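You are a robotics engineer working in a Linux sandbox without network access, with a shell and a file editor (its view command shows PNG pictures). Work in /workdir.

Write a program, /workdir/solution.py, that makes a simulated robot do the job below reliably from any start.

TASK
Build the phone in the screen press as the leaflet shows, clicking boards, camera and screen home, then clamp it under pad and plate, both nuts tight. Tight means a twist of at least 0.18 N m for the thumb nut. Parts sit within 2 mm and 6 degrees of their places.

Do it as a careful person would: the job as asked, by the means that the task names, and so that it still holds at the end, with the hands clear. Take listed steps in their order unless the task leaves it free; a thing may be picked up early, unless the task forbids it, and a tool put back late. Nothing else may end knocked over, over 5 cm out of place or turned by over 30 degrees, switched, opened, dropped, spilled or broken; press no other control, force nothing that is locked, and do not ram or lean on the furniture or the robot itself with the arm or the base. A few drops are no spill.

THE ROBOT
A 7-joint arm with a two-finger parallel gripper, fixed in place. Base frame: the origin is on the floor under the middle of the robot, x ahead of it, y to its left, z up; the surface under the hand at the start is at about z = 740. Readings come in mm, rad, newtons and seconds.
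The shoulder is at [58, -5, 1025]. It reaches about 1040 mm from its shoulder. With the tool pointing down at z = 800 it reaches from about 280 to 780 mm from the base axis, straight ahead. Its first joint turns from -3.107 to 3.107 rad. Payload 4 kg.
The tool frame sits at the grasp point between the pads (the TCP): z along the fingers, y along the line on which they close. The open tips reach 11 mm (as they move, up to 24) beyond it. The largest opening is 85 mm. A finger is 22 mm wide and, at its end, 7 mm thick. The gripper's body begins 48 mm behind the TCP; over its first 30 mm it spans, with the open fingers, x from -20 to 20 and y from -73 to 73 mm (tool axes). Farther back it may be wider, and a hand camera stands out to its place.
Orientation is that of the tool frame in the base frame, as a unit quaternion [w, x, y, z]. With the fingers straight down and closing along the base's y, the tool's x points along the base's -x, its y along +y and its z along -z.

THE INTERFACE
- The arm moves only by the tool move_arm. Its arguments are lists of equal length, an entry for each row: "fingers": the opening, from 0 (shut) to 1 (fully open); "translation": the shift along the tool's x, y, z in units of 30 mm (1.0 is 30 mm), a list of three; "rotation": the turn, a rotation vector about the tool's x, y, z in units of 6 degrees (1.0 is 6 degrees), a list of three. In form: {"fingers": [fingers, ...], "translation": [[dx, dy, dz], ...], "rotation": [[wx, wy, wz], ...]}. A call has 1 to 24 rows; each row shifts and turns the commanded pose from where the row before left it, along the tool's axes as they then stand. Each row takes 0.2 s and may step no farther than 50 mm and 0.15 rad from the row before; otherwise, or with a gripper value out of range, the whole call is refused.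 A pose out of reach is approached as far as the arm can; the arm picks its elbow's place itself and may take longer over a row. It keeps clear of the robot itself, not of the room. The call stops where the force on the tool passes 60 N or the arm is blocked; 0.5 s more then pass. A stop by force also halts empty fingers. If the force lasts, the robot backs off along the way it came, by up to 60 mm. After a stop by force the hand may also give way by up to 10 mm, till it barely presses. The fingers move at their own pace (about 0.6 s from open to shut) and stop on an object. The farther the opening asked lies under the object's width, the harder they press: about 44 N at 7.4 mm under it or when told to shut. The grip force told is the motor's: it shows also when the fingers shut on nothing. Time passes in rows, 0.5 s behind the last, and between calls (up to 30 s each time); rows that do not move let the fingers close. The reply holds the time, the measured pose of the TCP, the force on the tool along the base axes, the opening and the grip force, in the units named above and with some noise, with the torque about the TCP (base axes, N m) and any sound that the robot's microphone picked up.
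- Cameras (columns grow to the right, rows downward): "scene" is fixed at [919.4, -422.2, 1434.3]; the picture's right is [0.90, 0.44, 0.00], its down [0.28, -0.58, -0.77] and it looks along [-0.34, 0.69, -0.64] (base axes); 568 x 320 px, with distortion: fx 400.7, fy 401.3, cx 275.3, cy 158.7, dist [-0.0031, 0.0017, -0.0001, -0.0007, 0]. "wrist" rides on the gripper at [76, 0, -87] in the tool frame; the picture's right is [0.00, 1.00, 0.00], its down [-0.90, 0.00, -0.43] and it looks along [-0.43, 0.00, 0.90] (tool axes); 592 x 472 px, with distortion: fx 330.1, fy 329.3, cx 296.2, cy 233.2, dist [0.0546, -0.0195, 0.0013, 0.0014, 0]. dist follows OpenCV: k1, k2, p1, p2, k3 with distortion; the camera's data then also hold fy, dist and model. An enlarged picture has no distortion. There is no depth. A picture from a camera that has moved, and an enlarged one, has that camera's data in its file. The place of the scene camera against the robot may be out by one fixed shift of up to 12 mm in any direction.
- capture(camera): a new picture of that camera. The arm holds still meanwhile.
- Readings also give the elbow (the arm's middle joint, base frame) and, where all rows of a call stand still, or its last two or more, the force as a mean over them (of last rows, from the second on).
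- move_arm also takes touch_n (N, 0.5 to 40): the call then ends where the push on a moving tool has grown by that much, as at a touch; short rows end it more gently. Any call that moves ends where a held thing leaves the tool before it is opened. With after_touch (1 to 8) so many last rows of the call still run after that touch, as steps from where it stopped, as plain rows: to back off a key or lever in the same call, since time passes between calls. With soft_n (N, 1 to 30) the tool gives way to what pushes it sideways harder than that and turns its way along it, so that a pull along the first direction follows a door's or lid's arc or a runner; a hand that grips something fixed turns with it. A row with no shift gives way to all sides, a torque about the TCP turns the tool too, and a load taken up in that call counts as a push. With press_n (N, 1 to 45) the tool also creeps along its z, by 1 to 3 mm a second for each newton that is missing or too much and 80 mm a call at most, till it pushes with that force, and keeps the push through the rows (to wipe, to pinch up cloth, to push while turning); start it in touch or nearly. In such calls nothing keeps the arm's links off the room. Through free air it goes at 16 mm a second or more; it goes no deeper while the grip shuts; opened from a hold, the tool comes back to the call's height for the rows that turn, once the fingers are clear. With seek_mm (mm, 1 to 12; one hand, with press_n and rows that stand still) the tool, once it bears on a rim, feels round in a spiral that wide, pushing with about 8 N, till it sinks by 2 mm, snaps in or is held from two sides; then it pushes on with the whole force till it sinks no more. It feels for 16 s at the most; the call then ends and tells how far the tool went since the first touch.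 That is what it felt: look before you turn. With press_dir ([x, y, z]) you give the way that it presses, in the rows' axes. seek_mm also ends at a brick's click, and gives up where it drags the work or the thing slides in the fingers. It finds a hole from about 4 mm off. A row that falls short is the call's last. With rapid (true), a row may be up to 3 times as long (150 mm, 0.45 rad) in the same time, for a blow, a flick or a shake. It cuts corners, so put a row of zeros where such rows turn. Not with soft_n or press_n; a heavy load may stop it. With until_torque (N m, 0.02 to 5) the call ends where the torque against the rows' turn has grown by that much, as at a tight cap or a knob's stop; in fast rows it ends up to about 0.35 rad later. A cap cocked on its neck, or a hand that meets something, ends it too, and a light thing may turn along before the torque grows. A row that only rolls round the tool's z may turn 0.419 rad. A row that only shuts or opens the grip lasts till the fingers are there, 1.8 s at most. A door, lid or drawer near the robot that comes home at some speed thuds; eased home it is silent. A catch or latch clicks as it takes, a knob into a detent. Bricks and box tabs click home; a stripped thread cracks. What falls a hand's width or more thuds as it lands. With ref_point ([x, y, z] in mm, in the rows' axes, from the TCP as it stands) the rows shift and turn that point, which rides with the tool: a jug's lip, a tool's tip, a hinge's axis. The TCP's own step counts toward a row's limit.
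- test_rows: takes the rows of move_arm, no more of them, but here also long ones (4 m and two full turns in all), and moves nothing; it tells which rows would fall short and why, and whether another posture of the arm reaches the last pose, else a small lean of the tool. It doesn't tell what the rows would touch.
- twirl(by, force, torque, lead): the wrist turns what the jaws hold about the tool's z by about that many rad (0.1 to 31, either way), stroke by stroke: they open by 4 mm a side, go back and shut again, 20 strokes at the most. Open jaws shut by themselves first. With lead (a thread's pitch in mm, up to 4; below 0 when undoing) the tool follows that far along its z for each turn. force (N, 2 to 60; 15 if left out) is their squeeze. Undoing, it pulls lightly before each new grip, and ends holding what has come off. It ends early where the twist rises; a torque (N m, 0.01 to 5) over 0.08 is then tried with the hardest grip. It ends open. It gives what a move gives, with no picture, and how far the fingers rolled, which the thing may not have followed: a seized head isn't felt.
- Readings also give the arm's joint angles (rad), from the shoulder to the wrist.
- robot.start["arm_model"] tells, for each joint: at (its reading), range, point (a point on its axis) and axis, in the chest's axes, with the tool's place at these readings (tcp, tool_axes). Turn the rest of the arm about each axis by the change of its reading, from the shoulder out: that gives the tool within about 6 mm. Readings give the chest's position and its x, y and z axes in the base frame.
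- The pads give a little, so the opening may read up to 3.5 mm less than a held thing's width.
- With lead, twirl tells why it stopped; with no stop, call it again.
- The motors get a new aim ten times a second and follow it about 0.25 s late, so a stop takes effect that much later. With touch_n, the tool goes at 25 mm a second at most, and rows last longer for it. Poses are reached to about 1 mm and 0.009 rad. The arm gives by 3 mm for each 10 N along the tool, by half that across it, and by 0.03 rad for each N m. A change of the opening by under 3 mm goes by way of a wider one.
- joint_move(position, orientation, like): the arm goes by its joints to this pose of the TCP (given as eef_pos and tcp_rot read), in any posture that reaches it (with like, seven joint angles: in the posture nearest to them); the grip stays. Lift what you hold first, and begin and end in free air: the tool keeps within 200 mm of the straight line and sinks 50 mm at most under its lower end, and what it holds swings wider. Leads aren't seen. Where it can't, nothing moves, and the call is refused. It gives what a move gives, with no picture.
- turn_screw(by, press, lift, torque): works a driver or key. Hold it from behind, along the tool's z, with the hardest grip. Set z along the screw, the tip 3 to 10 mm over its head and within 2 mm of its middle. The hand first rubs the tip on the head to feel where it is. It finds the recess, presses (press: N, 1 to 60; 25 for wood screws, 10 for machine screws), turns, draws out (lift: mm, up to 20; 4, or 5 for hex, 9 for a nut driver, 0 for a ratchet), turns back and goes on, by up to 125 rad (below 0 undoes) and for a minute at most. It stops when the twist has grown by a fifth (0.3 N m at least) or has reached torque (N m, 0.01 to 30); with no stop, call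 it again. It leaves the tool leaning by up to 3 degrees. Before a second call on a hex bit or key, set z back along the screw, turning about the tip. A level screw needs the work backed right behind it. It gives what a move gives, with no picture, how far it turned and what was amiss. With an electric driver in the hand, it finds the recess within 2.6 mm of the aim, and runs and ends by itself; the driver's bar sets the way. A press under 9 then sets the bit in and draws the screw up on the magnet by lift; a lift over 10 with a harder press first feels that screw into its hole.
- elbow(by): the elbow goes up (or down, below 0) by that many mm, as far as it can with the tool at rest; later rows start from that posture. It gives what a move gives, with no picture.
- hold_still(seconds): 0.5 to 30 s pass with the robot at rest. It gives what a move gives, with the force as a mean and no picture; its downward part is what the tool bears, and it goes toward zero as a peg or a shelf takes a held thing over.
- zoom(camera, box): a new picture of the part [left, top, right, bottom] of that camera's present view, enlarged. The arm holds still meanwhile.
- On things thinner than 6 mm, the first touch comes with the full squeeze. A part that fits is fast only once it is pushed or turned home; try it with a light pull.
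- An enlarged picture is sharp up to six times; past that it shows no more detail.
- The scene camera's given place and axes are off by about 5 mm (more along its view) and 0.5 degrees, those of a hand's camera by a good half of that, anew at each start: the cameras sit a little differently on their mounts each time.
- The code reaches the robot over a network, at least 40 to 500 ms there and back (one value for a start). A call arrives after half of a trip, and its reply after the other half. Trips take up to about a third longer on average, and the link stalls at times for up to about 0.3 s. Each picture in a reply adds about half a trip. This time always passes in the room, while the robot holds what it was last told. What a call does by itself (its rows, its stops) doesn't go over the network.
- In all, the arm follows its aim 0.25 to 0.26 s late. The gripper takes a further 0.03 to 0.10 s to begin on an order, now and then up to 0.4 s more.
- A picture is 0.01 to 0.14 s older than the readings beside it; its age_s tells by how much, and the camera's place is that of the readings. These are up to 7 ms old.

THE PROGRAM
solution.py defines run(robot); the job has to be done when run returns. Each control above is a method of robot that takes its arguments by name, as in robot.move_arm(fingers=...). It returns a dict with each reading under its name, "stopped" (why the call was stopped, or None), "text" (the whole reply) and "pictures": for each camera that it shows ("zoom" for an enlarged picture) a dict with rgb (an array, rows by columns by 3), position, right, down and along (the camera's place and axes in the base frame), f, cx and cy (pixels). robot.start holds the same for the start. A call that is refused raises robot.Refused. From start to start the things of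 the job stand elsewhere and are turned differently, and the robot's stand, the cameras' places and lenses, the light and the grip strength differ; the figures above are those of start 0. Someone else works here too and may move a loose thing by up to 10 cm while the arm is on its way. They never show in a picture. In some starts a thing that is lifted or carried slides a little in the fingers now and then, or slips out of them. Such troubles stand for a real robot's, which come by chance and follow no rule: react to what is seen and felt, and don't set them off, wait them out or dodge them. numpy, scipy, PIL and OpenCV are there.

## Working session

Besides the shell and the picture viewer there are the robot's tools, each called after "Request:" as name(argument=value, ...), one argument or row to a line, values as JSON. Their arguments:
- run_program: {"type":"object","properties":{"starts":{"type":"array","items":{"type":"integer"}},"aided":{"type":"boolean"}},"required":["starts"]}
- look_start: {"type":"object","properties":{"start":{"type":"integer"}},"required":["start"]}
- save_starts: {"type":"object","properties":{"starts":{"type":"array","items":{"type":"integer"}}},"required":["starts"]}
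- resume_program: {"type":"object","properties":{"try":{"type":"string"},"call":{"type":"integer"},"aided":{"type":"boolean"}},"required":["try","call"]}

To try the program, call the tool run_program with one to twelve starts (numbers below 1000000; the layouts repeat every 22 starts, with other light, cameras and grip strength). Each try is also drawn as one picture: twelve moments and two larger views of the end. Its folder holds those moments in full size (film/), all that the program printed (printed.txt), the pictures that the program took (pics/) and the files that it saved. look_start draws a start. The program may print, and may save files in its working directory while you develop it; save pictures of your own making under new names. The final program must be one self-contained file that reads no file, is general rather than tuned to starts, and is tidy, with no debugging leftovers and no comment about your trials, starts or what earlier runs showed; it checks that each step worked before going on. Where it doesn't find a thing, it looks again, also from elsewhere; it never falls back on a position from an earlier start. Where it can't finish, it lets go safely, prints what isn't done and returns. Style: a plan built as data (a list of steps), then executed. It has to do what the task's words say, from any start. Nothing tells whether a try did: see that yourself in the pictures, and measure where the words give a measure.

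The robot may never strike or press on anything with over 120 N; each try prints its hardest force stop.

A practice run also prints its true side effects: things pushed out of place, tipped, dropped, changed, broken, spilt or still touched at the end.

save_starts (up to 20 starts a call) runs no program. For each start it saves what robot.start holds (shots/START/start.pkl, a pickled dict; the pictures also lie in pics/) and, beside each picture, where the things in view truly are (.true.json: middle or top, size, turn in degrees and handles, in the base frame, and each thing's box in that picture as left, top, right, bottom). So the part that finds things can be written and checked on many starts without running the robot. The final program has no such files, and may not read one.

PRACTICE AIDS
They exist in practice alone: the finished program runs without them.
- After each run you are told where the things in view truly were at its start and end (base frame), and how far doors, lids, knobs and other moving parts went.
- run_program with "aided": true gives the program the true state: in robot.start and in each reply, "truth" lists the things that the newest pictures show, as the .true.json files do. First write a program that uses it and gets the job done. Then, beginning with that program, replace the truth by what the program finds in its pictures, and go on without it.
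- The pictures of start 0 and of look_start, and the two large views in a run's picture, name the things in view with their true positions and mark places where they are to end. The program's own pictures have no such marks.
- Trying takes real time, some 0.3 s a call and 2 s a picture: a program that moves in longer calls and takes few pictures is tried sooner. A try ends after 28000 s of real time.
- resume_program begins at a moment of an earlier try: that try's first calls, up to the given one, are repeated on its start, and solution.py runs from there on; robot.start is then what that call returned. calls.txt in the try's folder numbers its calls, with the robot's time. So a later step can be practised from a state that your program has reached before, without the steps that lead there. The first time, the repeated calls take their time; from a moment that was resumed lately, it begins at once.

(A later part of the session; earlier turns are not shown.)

```bash
cd /workdir; cat src/50_bench.py src/70_hands.py
```

```text
# --------------------------------------------------------------------- bench

NOMINAL_TABLE = 740.0
PRESS_ON_BOARD = shift(0, 40, BOARD_THICKNESS)
FINGER_ROOM = 12.0


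@dataclass
class Thing:
    name: str
    model: Model
    pose: np.ndarray = None
    fitted: bool = False

    @property
    def middle(self):
        return self.model.middle(self.pose)


def top_box(frame, xs, ys, z):
    return frame @ shift(np.mean(xs), np.mean(ys), z), (np.ptp(xs) / 2, np.ptp(ys) / 2)


class Bench:
    """Where everything was last seen."""

    def __init__(self, names):
        self.things = {name: Thing(name, MODELS[name.rstrip(" 12")]) for name in names}
        self.table = NOMINAL_TABLE
        self.press = self.board = None
        self.obstacles = []

    def known(self, without=()):
        return [thing for thing in self.things.values() if thing.pose is not None and thing not in without]

    def fixtures(self):
        boxes = [MODELS["board"].top(self.board), MODELS["press"].top(self.press), *self.obstacles]
        boxes += [(self.board @ shift(x, y, BOARD_THICKNESS + height), half) for (x, y), half, height in PEDESTALS]
        boxes += [top_box(self.press, xs, ys, BRACKET_TOP) for xs, ys in BRACKETS]
        return boxes + [(self.press @ shift(side * STUD_X, 0, STUD_TOP), (4, 4)) for side in (1, -1)]

    def relief(self, *without):
        return Relief(self.table, self.fixtures() + [thing.model.top(thing.pose) for thing in self.known(without)])

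    def ground(self, points, *without):
        return self.relief(*without).heights(np.reshape(points, (-1, 3)))

    def free_spots(self, thing, near):
        """Level poses on the board with room for the thing and the fingers, the nearest first."""
        cell = 4.0
        xs, ys = (np.arange(-half, half + 1, cell) for half in MODELS["board"].size[:2] / 2)
        grid = carry(self.board, corners(xs, ys, [BOARD_THICKNESS]))
        taken = abs(self.relief(thing).heights(grid, cell) - grid[:, 2]) > 0.5
        spots = []
        for yaw in (0, 90):
            size = (thing.model.size[:2] + 2 * FINGER_ROOM)[::-1 if yaw == 0 else 1]
            kernel = np.ones(tuple(np.ceil(size[::-1] / cell).astype(int) | 1), np.uint8)
            blocked = cv2.dilate(taken.reshape(len(xs), -1).astype(np.uint8), kernel, borderValue=1,
                                 borderType=cv2.BORDER_CONSTANT)
            blocked[1::3], blocked[2::3], blocked[:, 1::2] = 1, 1, 1
            spots += [shift(*point) @ turn(Z, swing_and_yaw(self.board)[1] + yaw)
                      for point in grid[blocked.ravel() == 0]]
        return sorted(spots, key=lambda spot: np.linalg.norm(place_of(spot) - near))


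class Eyes:
    """Aims the hand camera and takes its pictures."""

    def __init__(self, robot, arm, bench):
        self.robot, self.arm, self.bench = robot, arm, bench
        self.lens = View(robot.start["pictures"]["wrist"])
        self.camera = inverse(arm.pose) @ self.lens.told
        self.frame = np.array(self.lens.rgb.shape[1::-1])
        self.mount = np.eye(4)
        self.gains = np.ones(3)

    def pixels(self, tool, points):
        self.lens.pose = tool @ self.camera @ self.mount
        return self.lens.project(np.asarray(points, float))

    def snap(self, points=None):
        """A picture, enlarged so that it just holds the points."""
        if points is None:
            picture = self.robot.capture(camera="wrist")["pictures"]["wrist"]
        else:
            pixels = np.clip(self.pixels(self.arm.pose, points), 0, self.frame)
            half = self.frame / 2 * np.clip((np.ptp(pixels, axis=0) / self.frame).max(), 1 / 5, 0.95)
            middle = np.clip((pixels.min(axis=0) + pixels.max(axis=0)) / 2, half, self.frame - half)
            box = np.r_[middle - half, middle + half].astype(int).tolist()
            picture = self.robot.zoom(camera="wrist", box=box)["pictures"]["zoom"]
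        view = View(picture, self.mount, self.gains)
        for box in finger_boxes(self.arm.gap) + [PALM]:
            view.hide(self.arm.pose, box, 0.4)
        return view

    def vantages(self, point, distance, prefer, load=None):
        """Two tool poses that show the point from its left and right, turned as nearly like `prefer` as may be."""
        relief = self.bench.relief()
        hand, margins = hand_points(self.arm.gap)
        options = [(angle_between(pointing_down(yaw) @ turn(Y, lean), prefer) + 2 * abs(lean) + 90 * (0.3 - ahead),
                    yaw, lean, ahead)
                   for yaw in swing_and_yaw(prefer @ FLIP)[1] + np.arange(0, 360, 15)
                   for lean in (0, 15, 30, 45, -15) for ahead in (0.3, 0.0, -0.2)]
        for _, yaw, lean, ahead in sorted(options):
            level = pointing_down(yaw)
            leaning = level @ turn(Y, lean)
            eyes = point + carry(level, distance * np.array([(ahead, 0.36, -1), (ahead, -0.36, -1)]))
            poses = [shift(*(eye - carry(leaning, place_of(self.camera)))) @ leaning for eye in eyes]
            sights = np.vstack([np.linspace(point + Z * 12, eye, 30)[2:] for eye in eyes])
            if (0.18 < self.pixels(poses[0], point)[1] / self.frame[1] < 0.52
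                    and all(self.arm.reaches(pose, 10) for pose in poses)
                    and all(relief.clearance(carry(pose, hand), margins + 8) > 10 for pose in poses)
                    and relief.clearance(sights) > 0):
                return sorted(poses, key=lambda pose: np.linalg.norm(place_of(pose) - place_of(self.arm.aim)))
        raise Trouble("there is no place from which to look")

    def look(self, point, radius, prefer=None):
        """Two enlarged pictures of a ball round the point."""
        views = []
        for pose in self.vantages(point, max(170.0, 2.3 * radius), self.arm.aim if prefer is None else prefer):
            self.arm.travel(pose, self.bench.relief())
            ring = [carry(turn(Z, angle), radius * X) for angle in range(0, 360, 30)]
            views.append(self.snap(point + np.array(ring)))
        return views


# --------------------------------------------------------------------- hands

SHALLOW_DEPTH = 2.95
SQUEEZE = 5.5
SPREAD = 8.0


@dataclass
class Grip:
    """A way to hold a thing: its pose in the tool frame and its width between the pads."""
    hold: np.ndarray
    width: float
    cost: float = 0.0

    def tool(self, pose):
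        return pose @ inverse(self.hold)


def flat_grip(model, quarter, depth, along=0.0, lean=0.0):
    width = model.size[(quarter + 1) % 2]
    angle = math.radians(lean)
    low_corner = PAD_HALF_WIDTH * math.cos(angle) * np.clip(lean / 25, -0.8, 0.8)
    tool = (shift(z=model.size[2] - depth + PAD_HALF_WIDTH * abs(math.sin(angle))) @ pointing_down(90 * quarter)
            @ shift(x=along + low_corner) @ turn(Y, lean) @ shift(z=-tip_depth(width)))
    return Grip(inverse(tool), width, abs(lean) / 10 + 6 * abs(along) / model.size[quarter % 2])


def flat_grips(model, depths, leans=(0,)):
    grips = []
    for quarter, lean, (rank, depth) in itertools.product(range(4), leans, enumerate(depths)):
        length, width = model.size[quarter % 2], model.size[(quarter + 1) % 2]
        shifts = (0, 4.3, -4.3) if length < 30 else length * np.array([0, 0.15, -0.15, 0.3, -0.3])
        for along in shifts if width + SPREAD < FULL_GAP else ():
            grips.append(flat_grip(model, quarter, depth, along, lean))
            grips[-1].cost += rank
    return sorted(grips, key=lambda grip: grip.cost)


def outline_of(model, pose, border=6.0):
    half = model.size[:2] / 2 + border
    return carry(pose, corners((-half[0], half[0]), (-half[1], half[1]), (0, model.size[2])))


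class Hands:
    """Picks things up and puts them down."""

    def __init__(self, arm, bench, eyes):
        self.arm, self.bench, self.eyes = arm, bench, eyes
        self.held = self.grip = None

    def room(self, grip, pose, relief, spread=SPREAD):
        """How far the hand stays above everything while it shuts on or lets go of a thing there."""
        tool = grip.tool(pose)
        if not self.arm.reaches(tool):
            return -math.inf
        hands = [hand_points(gap) for gap in (grip.width, min(grip.width + spread, FULL_GAP))]
        return min(relief.clearance(carry(tool, points), margins + 1.2) for points, margins in hands)

    def pick(self, thing, grip):
        arm = self.arm
        arm.set_gap(grip.width + SPREAD)
        arm.travel(shift(z=12) @ grip.tool(thing.pose), self.bench.relief(), headroom=4)
        view = self.eyes.snap(outline_of(thing.model, thing.pose))
        pose, quality = fit(thing.model, thing.pose, [view], 2.0, 0.01, 0.01)
        note('pick', thing.name, 'q', quality, 'moved', difference(thing.pose, pose)[:3])
        if quality < 0.2:
            raise Trouble(f"the {thing.name} is no longer where it was seen")
        thing.pose = pose
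        tool = grip.tool(pose)
        if arm.line(shift(z=0.8) @ tool, touch_n=4)["stopped"]:
            raise Trouble(f"the fingers met something beside the {thing.name}")
        arm.settle(tool, across=0.9, upright=0.3)
        arm.set_gap(grip.width - SQUEEZE)
        change = difference(grip.hold, inverse(arm.pose) @ pose) * (1, 0, 1, 0, 1, 0)
        self.held, self.grip = thing, Grip(nudged(grip.hold, change), grip.width)
        note('   closed', arm.gap, arm.grip, change[:3], arm.force)
        self.check_grip()
        arm.rise(8)
        self.check_grip()

    def check_grip(self):
        thing = self.held
        if abs(self.arm.gap - self.grip.width) > 2.2 or self.arm.grip < 5:
            raise Trouble(f"the {thing.name} is not in the fingers")
        thing.pose = self.arm.pose @ self.grip.hold

    def bring(self, target, height):
        """Carry the held thing to a point above the target."""
        thing = self.held
        try:
            self.arm.travel(shift(z=height) @ self.grip.tool(target), self.bench.relief(thing),
                            carry(self.grip.hold, thing.model.hull()), headroom=4)
        finally:
            thing.pose = self.arm.pose @ self.grip.hold
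        self.check_grip()

    def gauge(self):
        """See how the held thing really sits in the fingers."""
        thing = self.held
        view = self.eyes.snap(outline_of(thing.model, thing.pose))
        pose, quality = fit(thing.model, thing.pose, [view], 2.0, 0.2, 2.0)
        note('   gauge q', quality, difference(self.grip.hold, inverse(self.arm.pose) @ pose) * (1, 1, 1, 57, 57, 57))
        if quality < 0.2:
            raise Trouble(f"the {thing.name} has shifted in the fingers")
        thing.pose, self.grip.hold = pose, inverse(self.arm.pose) @ pose

    def lie(self):
        """The present pose of the held thing."""
        return self.arm.pose @ self.grip.hold

    def let_go(self):
        arm = self.arm
        self.held.pose = self.lie()
        arm.set_gap(self.grip.width + 5)
        self.held = self.grip = None
        arm.back_off(12)

    def lower(self, target, start, slack):
        """Lower the held thing onto the target, feeling round for its seat; gives the height left."""
        arm = self.arm
        tool = self.grip.tool(target)
        arm.settle(shift(z=start) @ tool, across=0.25, upright=0.8)
        arm.touch_down(start + 3)
        note('   down', carry(inverse(target), place_of(self.lie())), arm.force)
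        for radius in (1.1, 1.8):
            if self.lie()[2, 3] - target[2, 3] < slack:
                break
            middle = shift(*place_of(tool)[:2], arm.pose[2, 3] - 2) @ shift(*-place_of(tool)) @ tool
            ring = [shift(*carry(turn(Z, angle), radius * X)) @ middle for angle in range(0, 420, 30)]
            arm.follow([middle, *ring, middle])
            note('   ring', carry(inverse(target), place_of(self.lie())), arm.force)
        return self.lie()[2, 3] - target[2, 3]

    def push(self, spot, force, rub=False):
        """Push on a spot with shut fingers; gives how far above it they came to rest."""
        arm = self.arm
        arm.set_gap(0)
        yaw = swing_and_yaw(spot)[1]
        present = swing_and_yaw(arm.aim @ FLIP)[1]
        tools = [shift(*(place_of(spot) + Z * tip_depth(0))) @ pointing_down(yaw + 90 * quarter) for quarter in range(4)]
        tool = min(filter(arm.reaches, tools), key=lambda pose: angle_between(pose, arm.aim))
        arm.travel(shift(z=7) @ tool, self.bench.relief(), headroom=3)
        rest_force = np.array(arm.follow([arm.aim], rest=2)["mean force"])
        if not arm.touch_down(10):
            arm.rise(10)
            return -math.inf
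        arm.bear(3, rest_force)
        note('   touch', arm.tip() - place_of(spot), arm.force, arm.snaps)
        if rub and arm.tip()[2] - spot[2, 3] > 0.9:
            middle = arm.aim
            for way in (X, Y):
                arm.follow([shift(*(spot[:3, :3] @ way * reach)) @ middle for reach in (1, 2, 3, 1, -1, -3, -1, 0)])
                note('   rub', arm.tip() - place_of(spot), arm.force, arm.snaps)
        arm.bear(force, rest_force)
        height = arm.tip()[2] - spot[2, 3]
        note('   push', arm.tip() - place_of(spot), arm.force, arm.snaps)
        arm.back_off(8)
        return height
```

```bash
cd /workdir; cat dev_base.py dev_exp.py offlib.py
```

```text
import pickle, time
NAMES={'phone housing':'housing','card reader':'card reader','loudspeaker':'speaker','vibration motor':'motor','phone battery':'battery','foam pad':'pad','pressure plate':'plate','main board':'main board','charging board':'charging board','selfie camera':'camera','new screen':'screen','thumb nut':'nut','screen press':'press','blue job board':'board'}
np.set_printoptions(precision=2,suppress=True,linewidth=170)
def note(*a): print(*[round(float(x),2) if isinstance(x,(float,np.floating)) else x for x in a])
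def desc(pose): return f"{place_of(pose)} yaw {swing_and_yaw(pose)[1]:.1f} tilt {tilt_of(pose):.1f}"
def brief(r):
    keys=('time','eef_pos','tcp_rot','contact_force','wrist_torque','finger_gap','finger_force','joint angles','elbow','chest','mean force','truth','joints allow')
    return ' | '.join(l for l in r['text'].split('\n') if l and not l.startswith(keys))[:400]
def setup(robot):
    arm=Arm(robot); bench=Bench(['housing','main board','card reader','camera','charging board','motor','speaker','battery','screen','pad','plate','nut 1','nut 2']); eyes=Eyes(robot,arm,bench)
    c=[t for t in robot.start['truth'] if t['name']=='pressure plate'][0]['centre']
    bench.board=shift(c[0],c[1],740)@turn(Z,-45)@shift(0,90,0); bench.press=bench.board@PRESS_ON_BOARD
    bench.obstacles=[(bench.board@shift(-25,240,130)@turn(X,63),(260,150))]
    views=[]; truth={}
    for yaw in (-225,-135,-45):
        views+=eyes.look(carry(bench.press,Z*20),100,pointing_down(yaw))
    arm.set_gap(0); arm.travel(bench.press@shift(z=20+24+8)@pointing_down(-90),bench.relief(),headroom=5)
    arm.touch_down(16); arm.bear(3,np.zeros(3)); z=arm.tip()[2]; arm.back_off(30); arm.set_gap(85)
    bench.press[2,3]=z-PRESS_TOP
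    bench.press,eyes.mount=calibrate(MODELS['press'],bench.press,views); print('press',desc(bench.press),'mount',place_of(eyes.mount),np.degrees(rotation_vector(eyes.mount)))
    bench.board=bench.press@inverse(PRESS_ON_BOARD); bench.table=bench.board[2,3]
    for x in (-250,0,250):
        arm.travel(bench.board@shift(x,-30,230)@pointing_down(-90),bench.relief())
        for t in robot.capture(camera='wrist')['truth']:
            if t['name'] in NAMES: truth[t['name'],tuple(t['centre'])]=t
    k=0
    for t in truth.values():
        n=NAMES[t['name']]
        if n=='nut': k+=1; n=f'nut {k}'
        if n in bench.things: bench.things[n].pose=shift(*t['centre'])@turn(Z,t['yaw'])@shift(z=-bench.things[n].model.size[2]/2); bench.things[n].truth=t
    return arm,bench,eyes
BAYS={'motor':(-49.75,21.1),'charging board':(-49.75,1.85),'speaker':(-49.75,-19.45),'battery':(-8.05,0),'main board':(41.85,-8.15),'card reader':(32.65,20.4),'camera':(51.4,20.4)}
def run(robot):
    arm,bench,eyes=setup(robot); T=bench.things; hands=Hands(arm,bench,eyes)
    def rel(p): return desc(inverse(bench.press@shift(z=20))@p)
    def see(t,reach=8):
        arm.set_gap(85)
        vs=eyes.look(t.middle,t.model.radius+10,pointing_down(-135)); t.pose,q=locate(t.model,vs,t.pose,reach); print(t.name,'seen',rel(t.pose),'q',round(q,2))
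        if tilt_of(t.pose)<max(2,60/t.model.radius):
            g=bench.ground(place_of(t.pose),t)[0]; p=levelled(t.pose)
            if abs(g-p[2,3])<1.2: p[2,3]=g
            t.pose,q=fit(t.model,p,vs,1,.01,.01)
    def targets(t,target): return [target,target@turn(Z,180)] if t.model.symmetric else [target]
    def plan(t,target,depths):
        relief=bench.relief(t); best=None
        for g in flat_grips(t.model,depths):
            if hands.room(g,t.pose,relief)<0.3: continue
            for tg in targets(t,target):
                r=hands.room(g,tg,relief,5); c=g.cost-3*min(r,0)+angle_between(t.pose,tg)/200
                if r>-5 and (best is None or c<best[0]): best=c,g,tg,r
        return best
    def stage(t):
        relief=bench.relief(t)
        for g in flat_grips(t.model,(t.model.size[2]-1.3,3.0),(0,25,40)):
            if hands.room(g,t.pose,relief)<0.3: continue
            for sp in bench.free_spots(t,carry(bench.press,(-60,-60,0)))[:30]:
                if hands.room(g,sp,relief,5)>0.3:
                    hands.pick(t,g); hands.bring(sp,8); arm.touch_down(12); hands.let_go(); t.pose=sp; return see(t)
        print('cannot stage')
    def housing_now():
        h=T['housing']; v=eyes.snap(outline_of(h.model,h.pose)).without([t for t in T.values() if t.fitted and t is not h or t is hands.held])
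        p,q=fit(h.model,h.pose,[v],2.5,.01,.01); print('   housing',rel(p),round(q,2)); h.pose=p
    def do(n,base,off,depths,slack):
        t=T[n]; see(t)
        b=plan(t,base()@off,depths) if tilt_of(t.pose)<1 else None
        if b is None: stage(t); b=plan(t,base()@off,depths)
        c,g,tg,r=b; off=inverse(base())@tg; print('   plan room',round(r,2),desc(g.hold))
        hands.pick(t,g); hands.bring(tg,9); hands.gauge()
        if n!='housing' and n not in('pad','plate'): housing_now()
        tg=base()@off; h=hands.lower(tg,slack[0],max(-r,0)+slack[1]); hands.let_go(); t.pose=tg; t.fitted=True; return t,tg
    press=lambda: bench.press; housing=lambda: T['housing'].pose
    t,tg=do('housing',press,shift(z=20),(3.6,),(6,1.0))
    t,tg=do('screen',housing,shift(z=RIM_TOP),(3.4,),(4,1.5)); print('   snaps',arm.snaps)
    t,tg=do('pad',press,shift(z=30.1),(6,),(4,1.5)); see(t,3); t.pose=tg
    t,tg=do('plate',press,shift(z=38.1),(6,),(18,1.5)); see(t,3); t.pose=tg
    t=[T[n] for n in ('nut 1','nut 2') if T[n].truth['tilt']==0][0]; arm.set_gap(85); vs=eyes.look(t.middle,25,pointing_down(-135)); t.pose,q=fit(t.model,t.pose,vs,2,.01,.01); print(rel(t.pose),q)
    t.pose=shift(*place_of(t.pose))@turn(Z,-45)
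    g=flat_grip(t.model,-1,8.5); hands.pick(t,g); tg=bench.press@shift(82,0,54); hands.bring(tg,6); hands.gauge()
    save_view=eyes.snap(outline_of(t.model,tg,15))
    arm.settle(shift(z=2)@hands.grip.tool(tg),0.2); arm.touch_down(8); print('down',rel(hands.lie()),arm.force)
    def st(tag,o): arm.read(o); arm.aim=arm.pose; print(tag,rel(arm.pose@hold),arm.gap,arm.force,o['wrist_torque'],arm.joints[6],brief(o))
    hold=hands.grip.hold
    def nutz():
        p=arm.aim; arm.set_gap(50); arm.rise(30); vs=eyes.look(t.middle,22,pointing_down(-135)); t.pose,q=fit(t.model,t.pose,vs,2,5,5); print('nut',rel(t.pose),round(q,2))
        vs=eyes.look(carry(bench.press,Z*30),110,pointing_down(-135)); pp,q=fit(MODELS['press'],bench.press,[v.without([T['plate']]) for v in vs],4,.01,.01); print('press',desc(inverse(bench.press)@pp),q)
        g=flat_grip(t.model,-1,8.5); tool=g.tool(shift(*place_of(t.pose))@turn(Z,-45)); arm.set_gap(36); arm.travel(shift(z=15)@tool,bench.relief(),headroom=4); arm.line(tool); arm.settle(tool,0.3)
    st('twirl',robot.twirl(by=6.28,force=20,lead=1.0)); t.pose=hands.lie(); hands.held=None; arm.opening=arm.gap
    nutz()
    for k in range(4):
        o=robot.twirl(by=25,force=20,lead=1.0,torque=0.25); st('twirl',o); t.pose=levelled(arm.pose@hold); arm.opening=arm.gap; nutz()
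import glob,pickle
src=''.join(open(f).read() for f in sorted(glob.glob('/workdir/src/[1-9]*.py')))
exec(compile(src,'src','exec'))
np.set_printoptions(precision=2,suppress=True,linewidth=170)
NAMES={'phone housing':'housing','card reader':'card reader','loudspeaker':'speaker','vibration motor':'motor','phone battery':'battery','foam pad':'pad','pressure plate':'plate','main board':'main board','charging board':'charging board','selfie camera':'camera','new screen':'screen','thumb nut':'nut','screen press':'press','blue job board':'board'}
def note(*a): print(*a)
def mkview(o,mount=np.eye(4),gains=np.ones(3)):
    v=View(list(o['pictures'].values())[0],mount,gains)
    for b in finger_boxes(o['gap'])+[PALM]: v.hide(o['tool'],b,1.5)
    return v
def draw(model,pose,v):
    im=(np.clip(v.rgb,0,1)*255*(0.6+0.4*v.open[...,None])).astype(np.uint8).copy()
    for f in model.faces:
        if f.edges: cv2.polylines(im,[(v.project(carry(pose,np.c_[f.outline,np.full(len(f.outline),f.z)]))*16).astype(np.int32)],True,(255,0,255),1,cv2.LINE_AA,4)
    return im
def save(n,im): cv2.imwrite(n,im[...,::-1])
def desc(model,pose): return f"{model.middle(pose)} yaw {swing_and_yaw(pose)[1]:.1f} tilt {tilt_of(pose):.1f}"
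def edge_report(model,items,window=1.3,prior=1.0,minn=6):
    """items: (pose, view). per model edge: offset along the normal and height, for far and near sides"""
    E=model.edges; acc={}
    for pose,v in items:
        t=trace_edges(model,pose,v,window)
        if not t: continue
        n=t['plane']@pose[:3,:3]
        for k,i in enumerate(t['index']):
            f=model.faces[int(E['face'][i])]
            nn=E['normal'][i]
            key=(int(E['face'][i]),(float(round(nn[0],1))+0,float(round(nn[1],1))+0) if len(f.outline)<=8 and len(f.outline)!=8 or f.outline.shape[0]==8 and max(abs(nn))>.99 else 'r',bool(t['facing'][k]))
            acc.setdefault(key,[]).append((n[k]@nn,n[k][2],t['miss'][k],t['weight'][k],E['point'][i]@nn))
    for key in sorted(acc,key=str):
        a=np.array(acc[key])
        if a[:,3].sum()<minn: continue
        st=robust_step(a[:,:2],a[:,2],a[:,3],0.25,np.array([.1,1/prior**2]),np.zeros(2))
        r=a[:,2]+a[:,:2]@st
        slope=a[:,1]/a[:,0]
        print(f"face {key[0]:2d} n {str(key[1]):12s} {'near' if key[2] else 'far ':4s} at {np.median(a[:,4]):7.2f} out {st[0]:5.2f} dz {st[1]:5.2f} n {a[:,3].sum():5.0f} mad {np.median(abs(r)):.2f} slope {slope.min():.2f}..{slope.max():.2f}")
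def views005():
    L=pickle.load(open('runs/005_start0/log.pkl','rb')); c=np.load('corr0.npy'); out=[]
    for o in L:
        p,R=o['tool']; T=shift(*p); T[:3,:3]=R; o['tool']=T; o['gap']=85.6
        out.append(mkview(o,shift(*c[:3])@spin(c[3:])))
    return out

def load010(s):
    L,truth,st=pickle.load(open(f'runs/010_start{s}/log.pkl','rb'))
    gains=white_balance([list(o['pictures'].values())[0] for o in L if o['tag']=='screen press'])
    vs=[mkview(o,gains=gains) for o in L if o['tag']=='screen press']
    t=[t for t in truth if t['name']=='screen press'][0]
    pose,mount=calibrate(MODELS['press'],shift(t['centre'][0],t['centre'][1],746)@turn(Z,-45),vs)
    return L,truth,st,pose,mount,gains
```

View /workdir/start0/pics/000_scene.png

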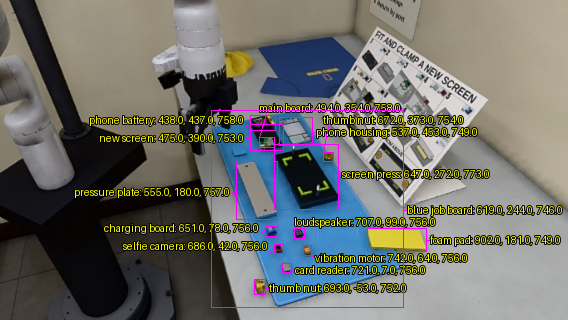

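View /workdir/start0/pics/000_wrist.png

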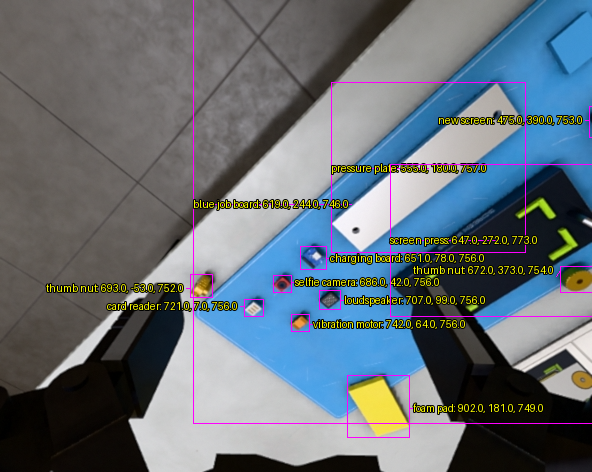

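```bash
cd /workdir; cat lay.py; ls shots shots/0 shots/0/pics; python lay.py | head -150; cat dev_collect.py; nproc; free -g
```

```text
from offlib import *
import json,sys
for f in sys.argv[1:]:
    L,truth,st=pickle.load(open(f'runs/010_start{f}/log.pkl','rb'))
    T={(t['name'],tuple(t['centre'])):t for t in truth}
    p=[k[1] for k in T if k[0]=='screen press'][0]; B=shift(p[0],p[1],0)@turn(Z,-45)@shift(0,-40,0)
    o=f'{f} press {p[:2]}: '
    for (n,c),t in T.items():
        if NAMES.get(n) in('housing','main board','battery','pad','nut'):
            q=carry(inverse(B),c); o+=f"{NAMES[n][:4]}({q[0]:.0f},{q[1]:.0f},{q[2]:.0f} y{wrap(t['yaw']+45):.0f} t{t['tilt']} r{math.hypot(*c[:2]):.0f}) "
    print(o)
shots:
0
1
2
3
4
5
6
7
8
9

shots/0:
pics
start.pkl

shots/0/pics:
000_scene.json
000_scene.png
000_scene.true.json
000_wrist.json
000_wrist.png
000_wrist.true.json
import pickle
def run(robot):
    arm=Arm(robot); log=[]
    T={}
    for t in robot.start['truth']: T.setdefault(t['name'],[]).append(t)
    c=np.array(T['pressure plate'][0]['centre']); B=shift(c[0],c[1],740)@turn(Z,-45)@shift(0,90,0)
    relief=Relief(740,[(B@shift(0,40,60),(98,48)),(B@shift(0,0,25),(400,200)),(B@shift(-55,250,130)@turn(X,63),(230,150))])
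    CAM=np.eye(4); CAM[:3,:3]=np.array([[0,1,0],[-0.9027,0,-0.4302],[-0.4302,0,0.9027]]).T; CAM[:3,3]=76,0,-87
    def keep(o,tag):
        o['tool']=arm.pose; o['gap']=arm.gap; o['tag']=tag; log.append(o); return o
    def zoom(c,k,tag):
        q=carry(inverse(arm.pose@CAM),c); u,v=296+330*q[0]/q[2],233+330*q[1]/q[2]
        u=np.clip(u,296/k,592-296/k); v=np.clip(v,236/k,472-236/k)
        keep(robot.zoom(camera='wrist',box=[int(u-296/k),int(v-236/k),int(u+296/k),int(v+236/k)]),tag)
    def view(c,off,prefer):
        best=None
        for tilt in (0,15,30,45,-15):
            for yaw in range(-360,0,15):
                R=pointing_down(yaw)@turn(Y,tilt); o=carry(pointing_down(yaw),off)
                P=shift(*(np.array(c)+o-carry(R,[76,0,-87])))@R
                q=carry(inverse(P@CAM),c)
                if not(-0.45<q[1]/q[2]<0.03) or not arm.reaches(P,0): continue
                pts,m=hand_points(85)
                if relief.clearance(carry(P,pts),m+6)<5: continue
                cost=angle_between(P,prefer)+abs(tilt)
                if best is None or cost<best[0]: best=cost,P
        if best is None: print('no view',c,off); return False
        arm.travel(best[1],relief); return True
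    for x in (-250,0,250):
        c=carry(B,[x,0,0])
        if view(c,[60,0,-430],pointing_down(-135)): keep(robot.capture(camera='wrist'),'survey')
        if view(c,[140,0,-330],pointing_down(-60)): keep(robot.capture(camera='wrist'),'survey')
    truth={}
    for o in log+[robot.start]:
        for t in o['truth']: truth[(t['name'],tuple(t['centre']))]=t
    truth=list(truth.values())
    c=carry(B,[0,40,24])
    for yaw,off in ((-135,[15,0,-250]),(-45,[110,0,-230]),(-135,[110,30,-200]),(-225,[110,0,-230])):
        if view(c,off,pointing_down(yaw)@turn(Y,30*(off[0]<50))): zoom(c,1.3,'screen press')
    for t in truth:
        if 'size' not in t: print(t); continue
        if t['name'] in ('screen press','blue job board','screen leaflet'): continue
        size=max(t['size']); h=max(170,size*1.25)
        for side in (60,-60):
            if view(t['centre'],[50,side,-h],arm.aim) or view(t['centre'],[0,side,-h],arm.aim) or view(t['centre'],[-30,side,-h],arm.aim): zoom(t['centre'],min(4,h*1.35/(size+25)),t['name']); log[-1]['thing']=t
    for o in log: o.pop('truth',None)
    pickle.dump((log,truth,robot.start),open('log.pkl','wb'))
    print('done',len(log))
2
               total        used        free      shared  buff/cache   available
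Mem:               3           0           3           0           0           3
Swap:              0           0           0
```

```bash
cd /workdir; python lay.py 1 2 4 5 6 8 9; python - <<'E'
import pickle,json,numpy as np
for s in range(10):
    st=pickle.load(open(f'shots/{s}/start.pkl','rb'))
    p=st['pictures']['scene']
    T=json.load(open(f'shots/{s}/pics/000_scene.true.json'))
    if s==0: print(st.keys()); print(T if not isinstance(T,list) else T[:3])
    TT=T if isinstance(T,list) else T.get('things',T)
    pr=[t for t in TT if t['name']=='screen press']
    print(s,st['eef_pos'],np.round(p['position']),p['rgb'].shape,round(p['f']),pr[0]['centre'] if pr else None,pr[0].get('yaw') if pr else None, [t['name'] for t in TT if 'size' not in t])
E
```

```text
1 press (576.0, 272.0): hous(-303,-121,749 y-74 t0 r447) batt(-213,-16,758 y127 t0 r544) pad(320,94,749 y-27 t5 r845) main(-313,56,748 y52 t12 r624) nut(145,-180,748 y174 t0 r523) nut(61,-176,748 y172 t0 r472) 
2 press (576.0, 272.0): hous(-205,91,749 y0 t0 r651) batt(-269,48,756 y-70 t11 r610) pad(301,132,750 y46 t0 r863) main(-152,10,758 y-119 t0 r573) nut(203,-132,754 y-104 t0 r598) nut(38,146,752 y31 t50 r750) 
4 press (576.0, 343.0): hous(-204,90,749 y0 t0 r701) batt(-149,-129,751 y30 t12 r481) pad(292,134,750 y-78 t0 r873) main(-363,-114,743 y2 t0 r534) nut(144,3,754 y-43 t0 r686) nut(180,149,751 y-122 t48 r833) 
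5 press (576.0, 414.0): hous(-333,-82,746 y85 t6 r618) batt(-202,29,758 y-16 t0 r694) pad(316,59,749 y-96 t9 r838) main(151,43,749 y-8 t0 r751) nut(245,187,748 y-58 t0 r920) nut(148,92,754 y91 t0 r796) 
6 press (612.0, 378.0): hous(-206,90,749 y0 t0 r751) batt(-161,-162,746 y154 t6 r499) pad(257,125,750 y-92 t0 r892) main(-252,119,754 y-29 t0 r784) nut(324,-147,752 y-121 t90 r709) nut(-12,137,754 y46 t0 r812) 
8 press (541.0, 378.0): hous(-202,-173,743 y1 t0 r445) batt(-308,-31,749 y-21 t0 r610) pad(180,81,750 y128 t0 r751) main(-155,-55,753 y-14 t10 r556) nut(244,182,748 y-54 t0 r870) nut(128,-173,748 y-129 t0 r500) 
9 press (612.0, 237.0): hous(-205,89,749 y0 t0 r653) batt(-301,-41,749 y53 t0 r520) pad(220,94,750 y0 t0 r815) main(-209,63,753 y102 t8 r626) nut(316,90,751 y101 t51 r872) nut(356,-19,748 y-149 t0 r824) 
dict_keys(['stopped', 'text', 'time', 'eef_pos', 'tcp_rot', 'contact_force', 'wrist_torque', 'finger_gap', 'finger_force', 'joint angles', 'elbow', 'chest position', 'chest axes', 'pictures', 'arm_model'])
{'time_s': 0.0, 'things': [{'name': 'phone housing', 'centre': [537.0, 453.0, 749.0], 'size': [128.0, 60.0, 5.0], 'yaw': -45.0, 'tilt': 0, 'foot_top_z': [746.0, 751.0], 'box': [279, 117, 312, 145]}, {'name': 'card reader', 'centre': [721.0, 7.0, 756.0], 'size': [17.0, 14.0, 5.0], 'yaw': -45.0, 'tilt': 0, 'foot_top_z': [753.0, 758.0], 'box': [282, 263, 291, 272]}, {'name': 'loudspeaker', 'centre': [707.0, 99.0, 756.0], 'size': [19.0, 16.0, 5.0], 'yaw': -45.0, 'tilt': 0, 'foot_top_z': [753.0, 758.0], 'box': [294, 228, 304, 238]}, {'name': 'vibration motor', 'centre': [742.0, 64.0, 756.0], 'size': [19.0, 12.0, 5.0], 'yaw': -45.0, 'tilt': 0, 'foot_top_z': [753.0, 758.0], 'box': [303, 245, 311, 255]}, {'name': 'phone battery', 'centre': [438.0, 437.0, 758.0],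 'size': [60.0, 55.0, 5.0], 'yaw': 47.0, 'tilt': 0, 'foot_top_z': [756.0, 761.0], 'box': [250, 115, 275, 130]}, {'name': 'foam pad', 'centre': [902.0, 181.0, 749.0], 'size': [118.0, 52.0, 8.0], 'yaw': 26.0, 'tilt': 4, 'foot_top_z': [740.0, 758.0], 'box': [367, 228, 426, 251]}, {'name': 'pressure plate', 'centre': [555.0, 180.0, 757.0], 'size': [190.0, 48.0, 8.0], 'yaw': -45.0, 'tilt': 0, 'foot_top_z': [753.0, 761.0], 'box': [236, 161, 277, 219]}, {'name': 'main board', 'centre': [494.0, 354.0, 758.0], 'size': [35.0, 39.0, 5.0], 'yaw': 127.0, 'tilt': 0, 'foot_top_z': [756.0, 761.0], 'box': [259, 137, 274, 147]}, {'name': 'charging board', 'centre': [651.0, 78.0, 756.0], 'size': [19.0, 22.0, 5.0], 'yaw': -45.0, 'tilt': 0, 'foot_top_z': [753.0, 758.0], 'box': [265, 226, 277, 236]}, {'name': 'selfie camera', 'centre': [686.0, 42.0, 756.0], 'size': [16.0, 14.0, 5.0], 'yaw': -45.0, 'tilt': 0, 'foot_top_z': [753.0, 758.0], 'box': [274, 244, 283, 253]}, {'name': 'new screen', 'centre': [475.0, 390.0, 753.0], 'size': [128.0, 60.0, 5.0], 'yaw': -45.0, 'tilt': 0, 'foot_top_z': [751.0, 756.0], 'box': [250, 124, 283, 150]}, {'name': 'thumb nut', 'centre': [693.0, -53.0, 752.0], 'size': [27.0, 27.0, 16.0], 'yaw': 141.0, 'tilt': 90, 'foot_top_z': [735.0, 770.0], 'box': [254, 279, 265, 294]}, {'name': 'thumb nut', 'centre': [672.0, 373.0, 754.0], 'size': [27.0, 27.0, 16.0], 'yaw': -174.0, 'tilt': 0, 'foot_top_z': [746.0, 762.0], 'box': [323, 152, 333, 161]}, {'name': 'blue job board', 'centre': [619.0, 244.0, 746.0], 'size': [620.0, 280.0, 13.0], 'yaw': -45.0, 'tilt': 0, 'foot_top_z': [740.0, 753.0], 'box': [211, 110, 403, 307]}, {'name': 'screen press', 'centre': [647.0, 272.0, 773.0], 'size': [196.0, 96.0, 54.0], 'yaw': -45.0, 'tilt': 0, 'foot_top_z': [746.0, 800.0], 'box': [274, 144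, 338, 209]}]}
0 [540.2, 59.8, 992.4] [ 919. -422. 1434.] (320, 568, 3) 401 [647.0, 272.0, 773.0] -45.0 []
1 [475.7, 30.5, 1072.3] [ 669. -571. 1418.] (320, 568, 3) 439 [576.0, 272.0, 773.0] -45.0 []
2 [227.1, 400.0, 1043.8] [ 662. -391. 1603.] (320, 568, 3) 439 None None []
3 [239.1, 392.7, 1066.1] [ 493. -443. 1373.] (320, 568, 3) 361 None None []
4 [451.3, 87.0, 1033.5] [ 307.  165. 1815.] (320, 568, 3) 436 [576.0, 343.0, 773.0] -45.0 []
5 [445.6, 311.2, 989.3] [ 593. -415. 1349.] (320, 568, 3) 439 [576.0, 414.0, 773.0] -45.0 []
6 [170.5, 427.0, 1082.2] [ 769. -482. 1211.] (320, 568, 3) 395 None None []
7 [283.1, 331.8, 1021.6] [ 427. -419. 1324.] (320, 568, 3) 390 [506.0, 414.0, 773.0] -45.0 []
8 [472.7, 88.6, 1064.3] [ 866. -206. 1494.] (320, 568, 3) 433 [541.0, 378.0, 773.0] -45.0 []
9 [403.6, -273.7, 1098.2] [ 798. -547. 1413.] (320, 568, 3) 386 None None []
```

```bash
cd /workdir; python - <<'E'
import pickle,numpy as np,cv2
ims=[pickle.load(open(f'shots/{s}/start.pkl','rb'))['pictures']['scene']['rgb'] for s in range(1,10)]
h=max(i.shape[0] for i in ims); w=max(i.shape[1] for i in ims)
ims=[cv2.copyMakeBorder(i,0,h-i.shape[0],0,w-i.shape[1],0) for i in ims]
cv2.imwrite('v/a.png',np.vstack([np.hstack(ims[k:k+3]) for k in (0,3,6)])[...,::-1])
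E
```

```text
(no output)
```

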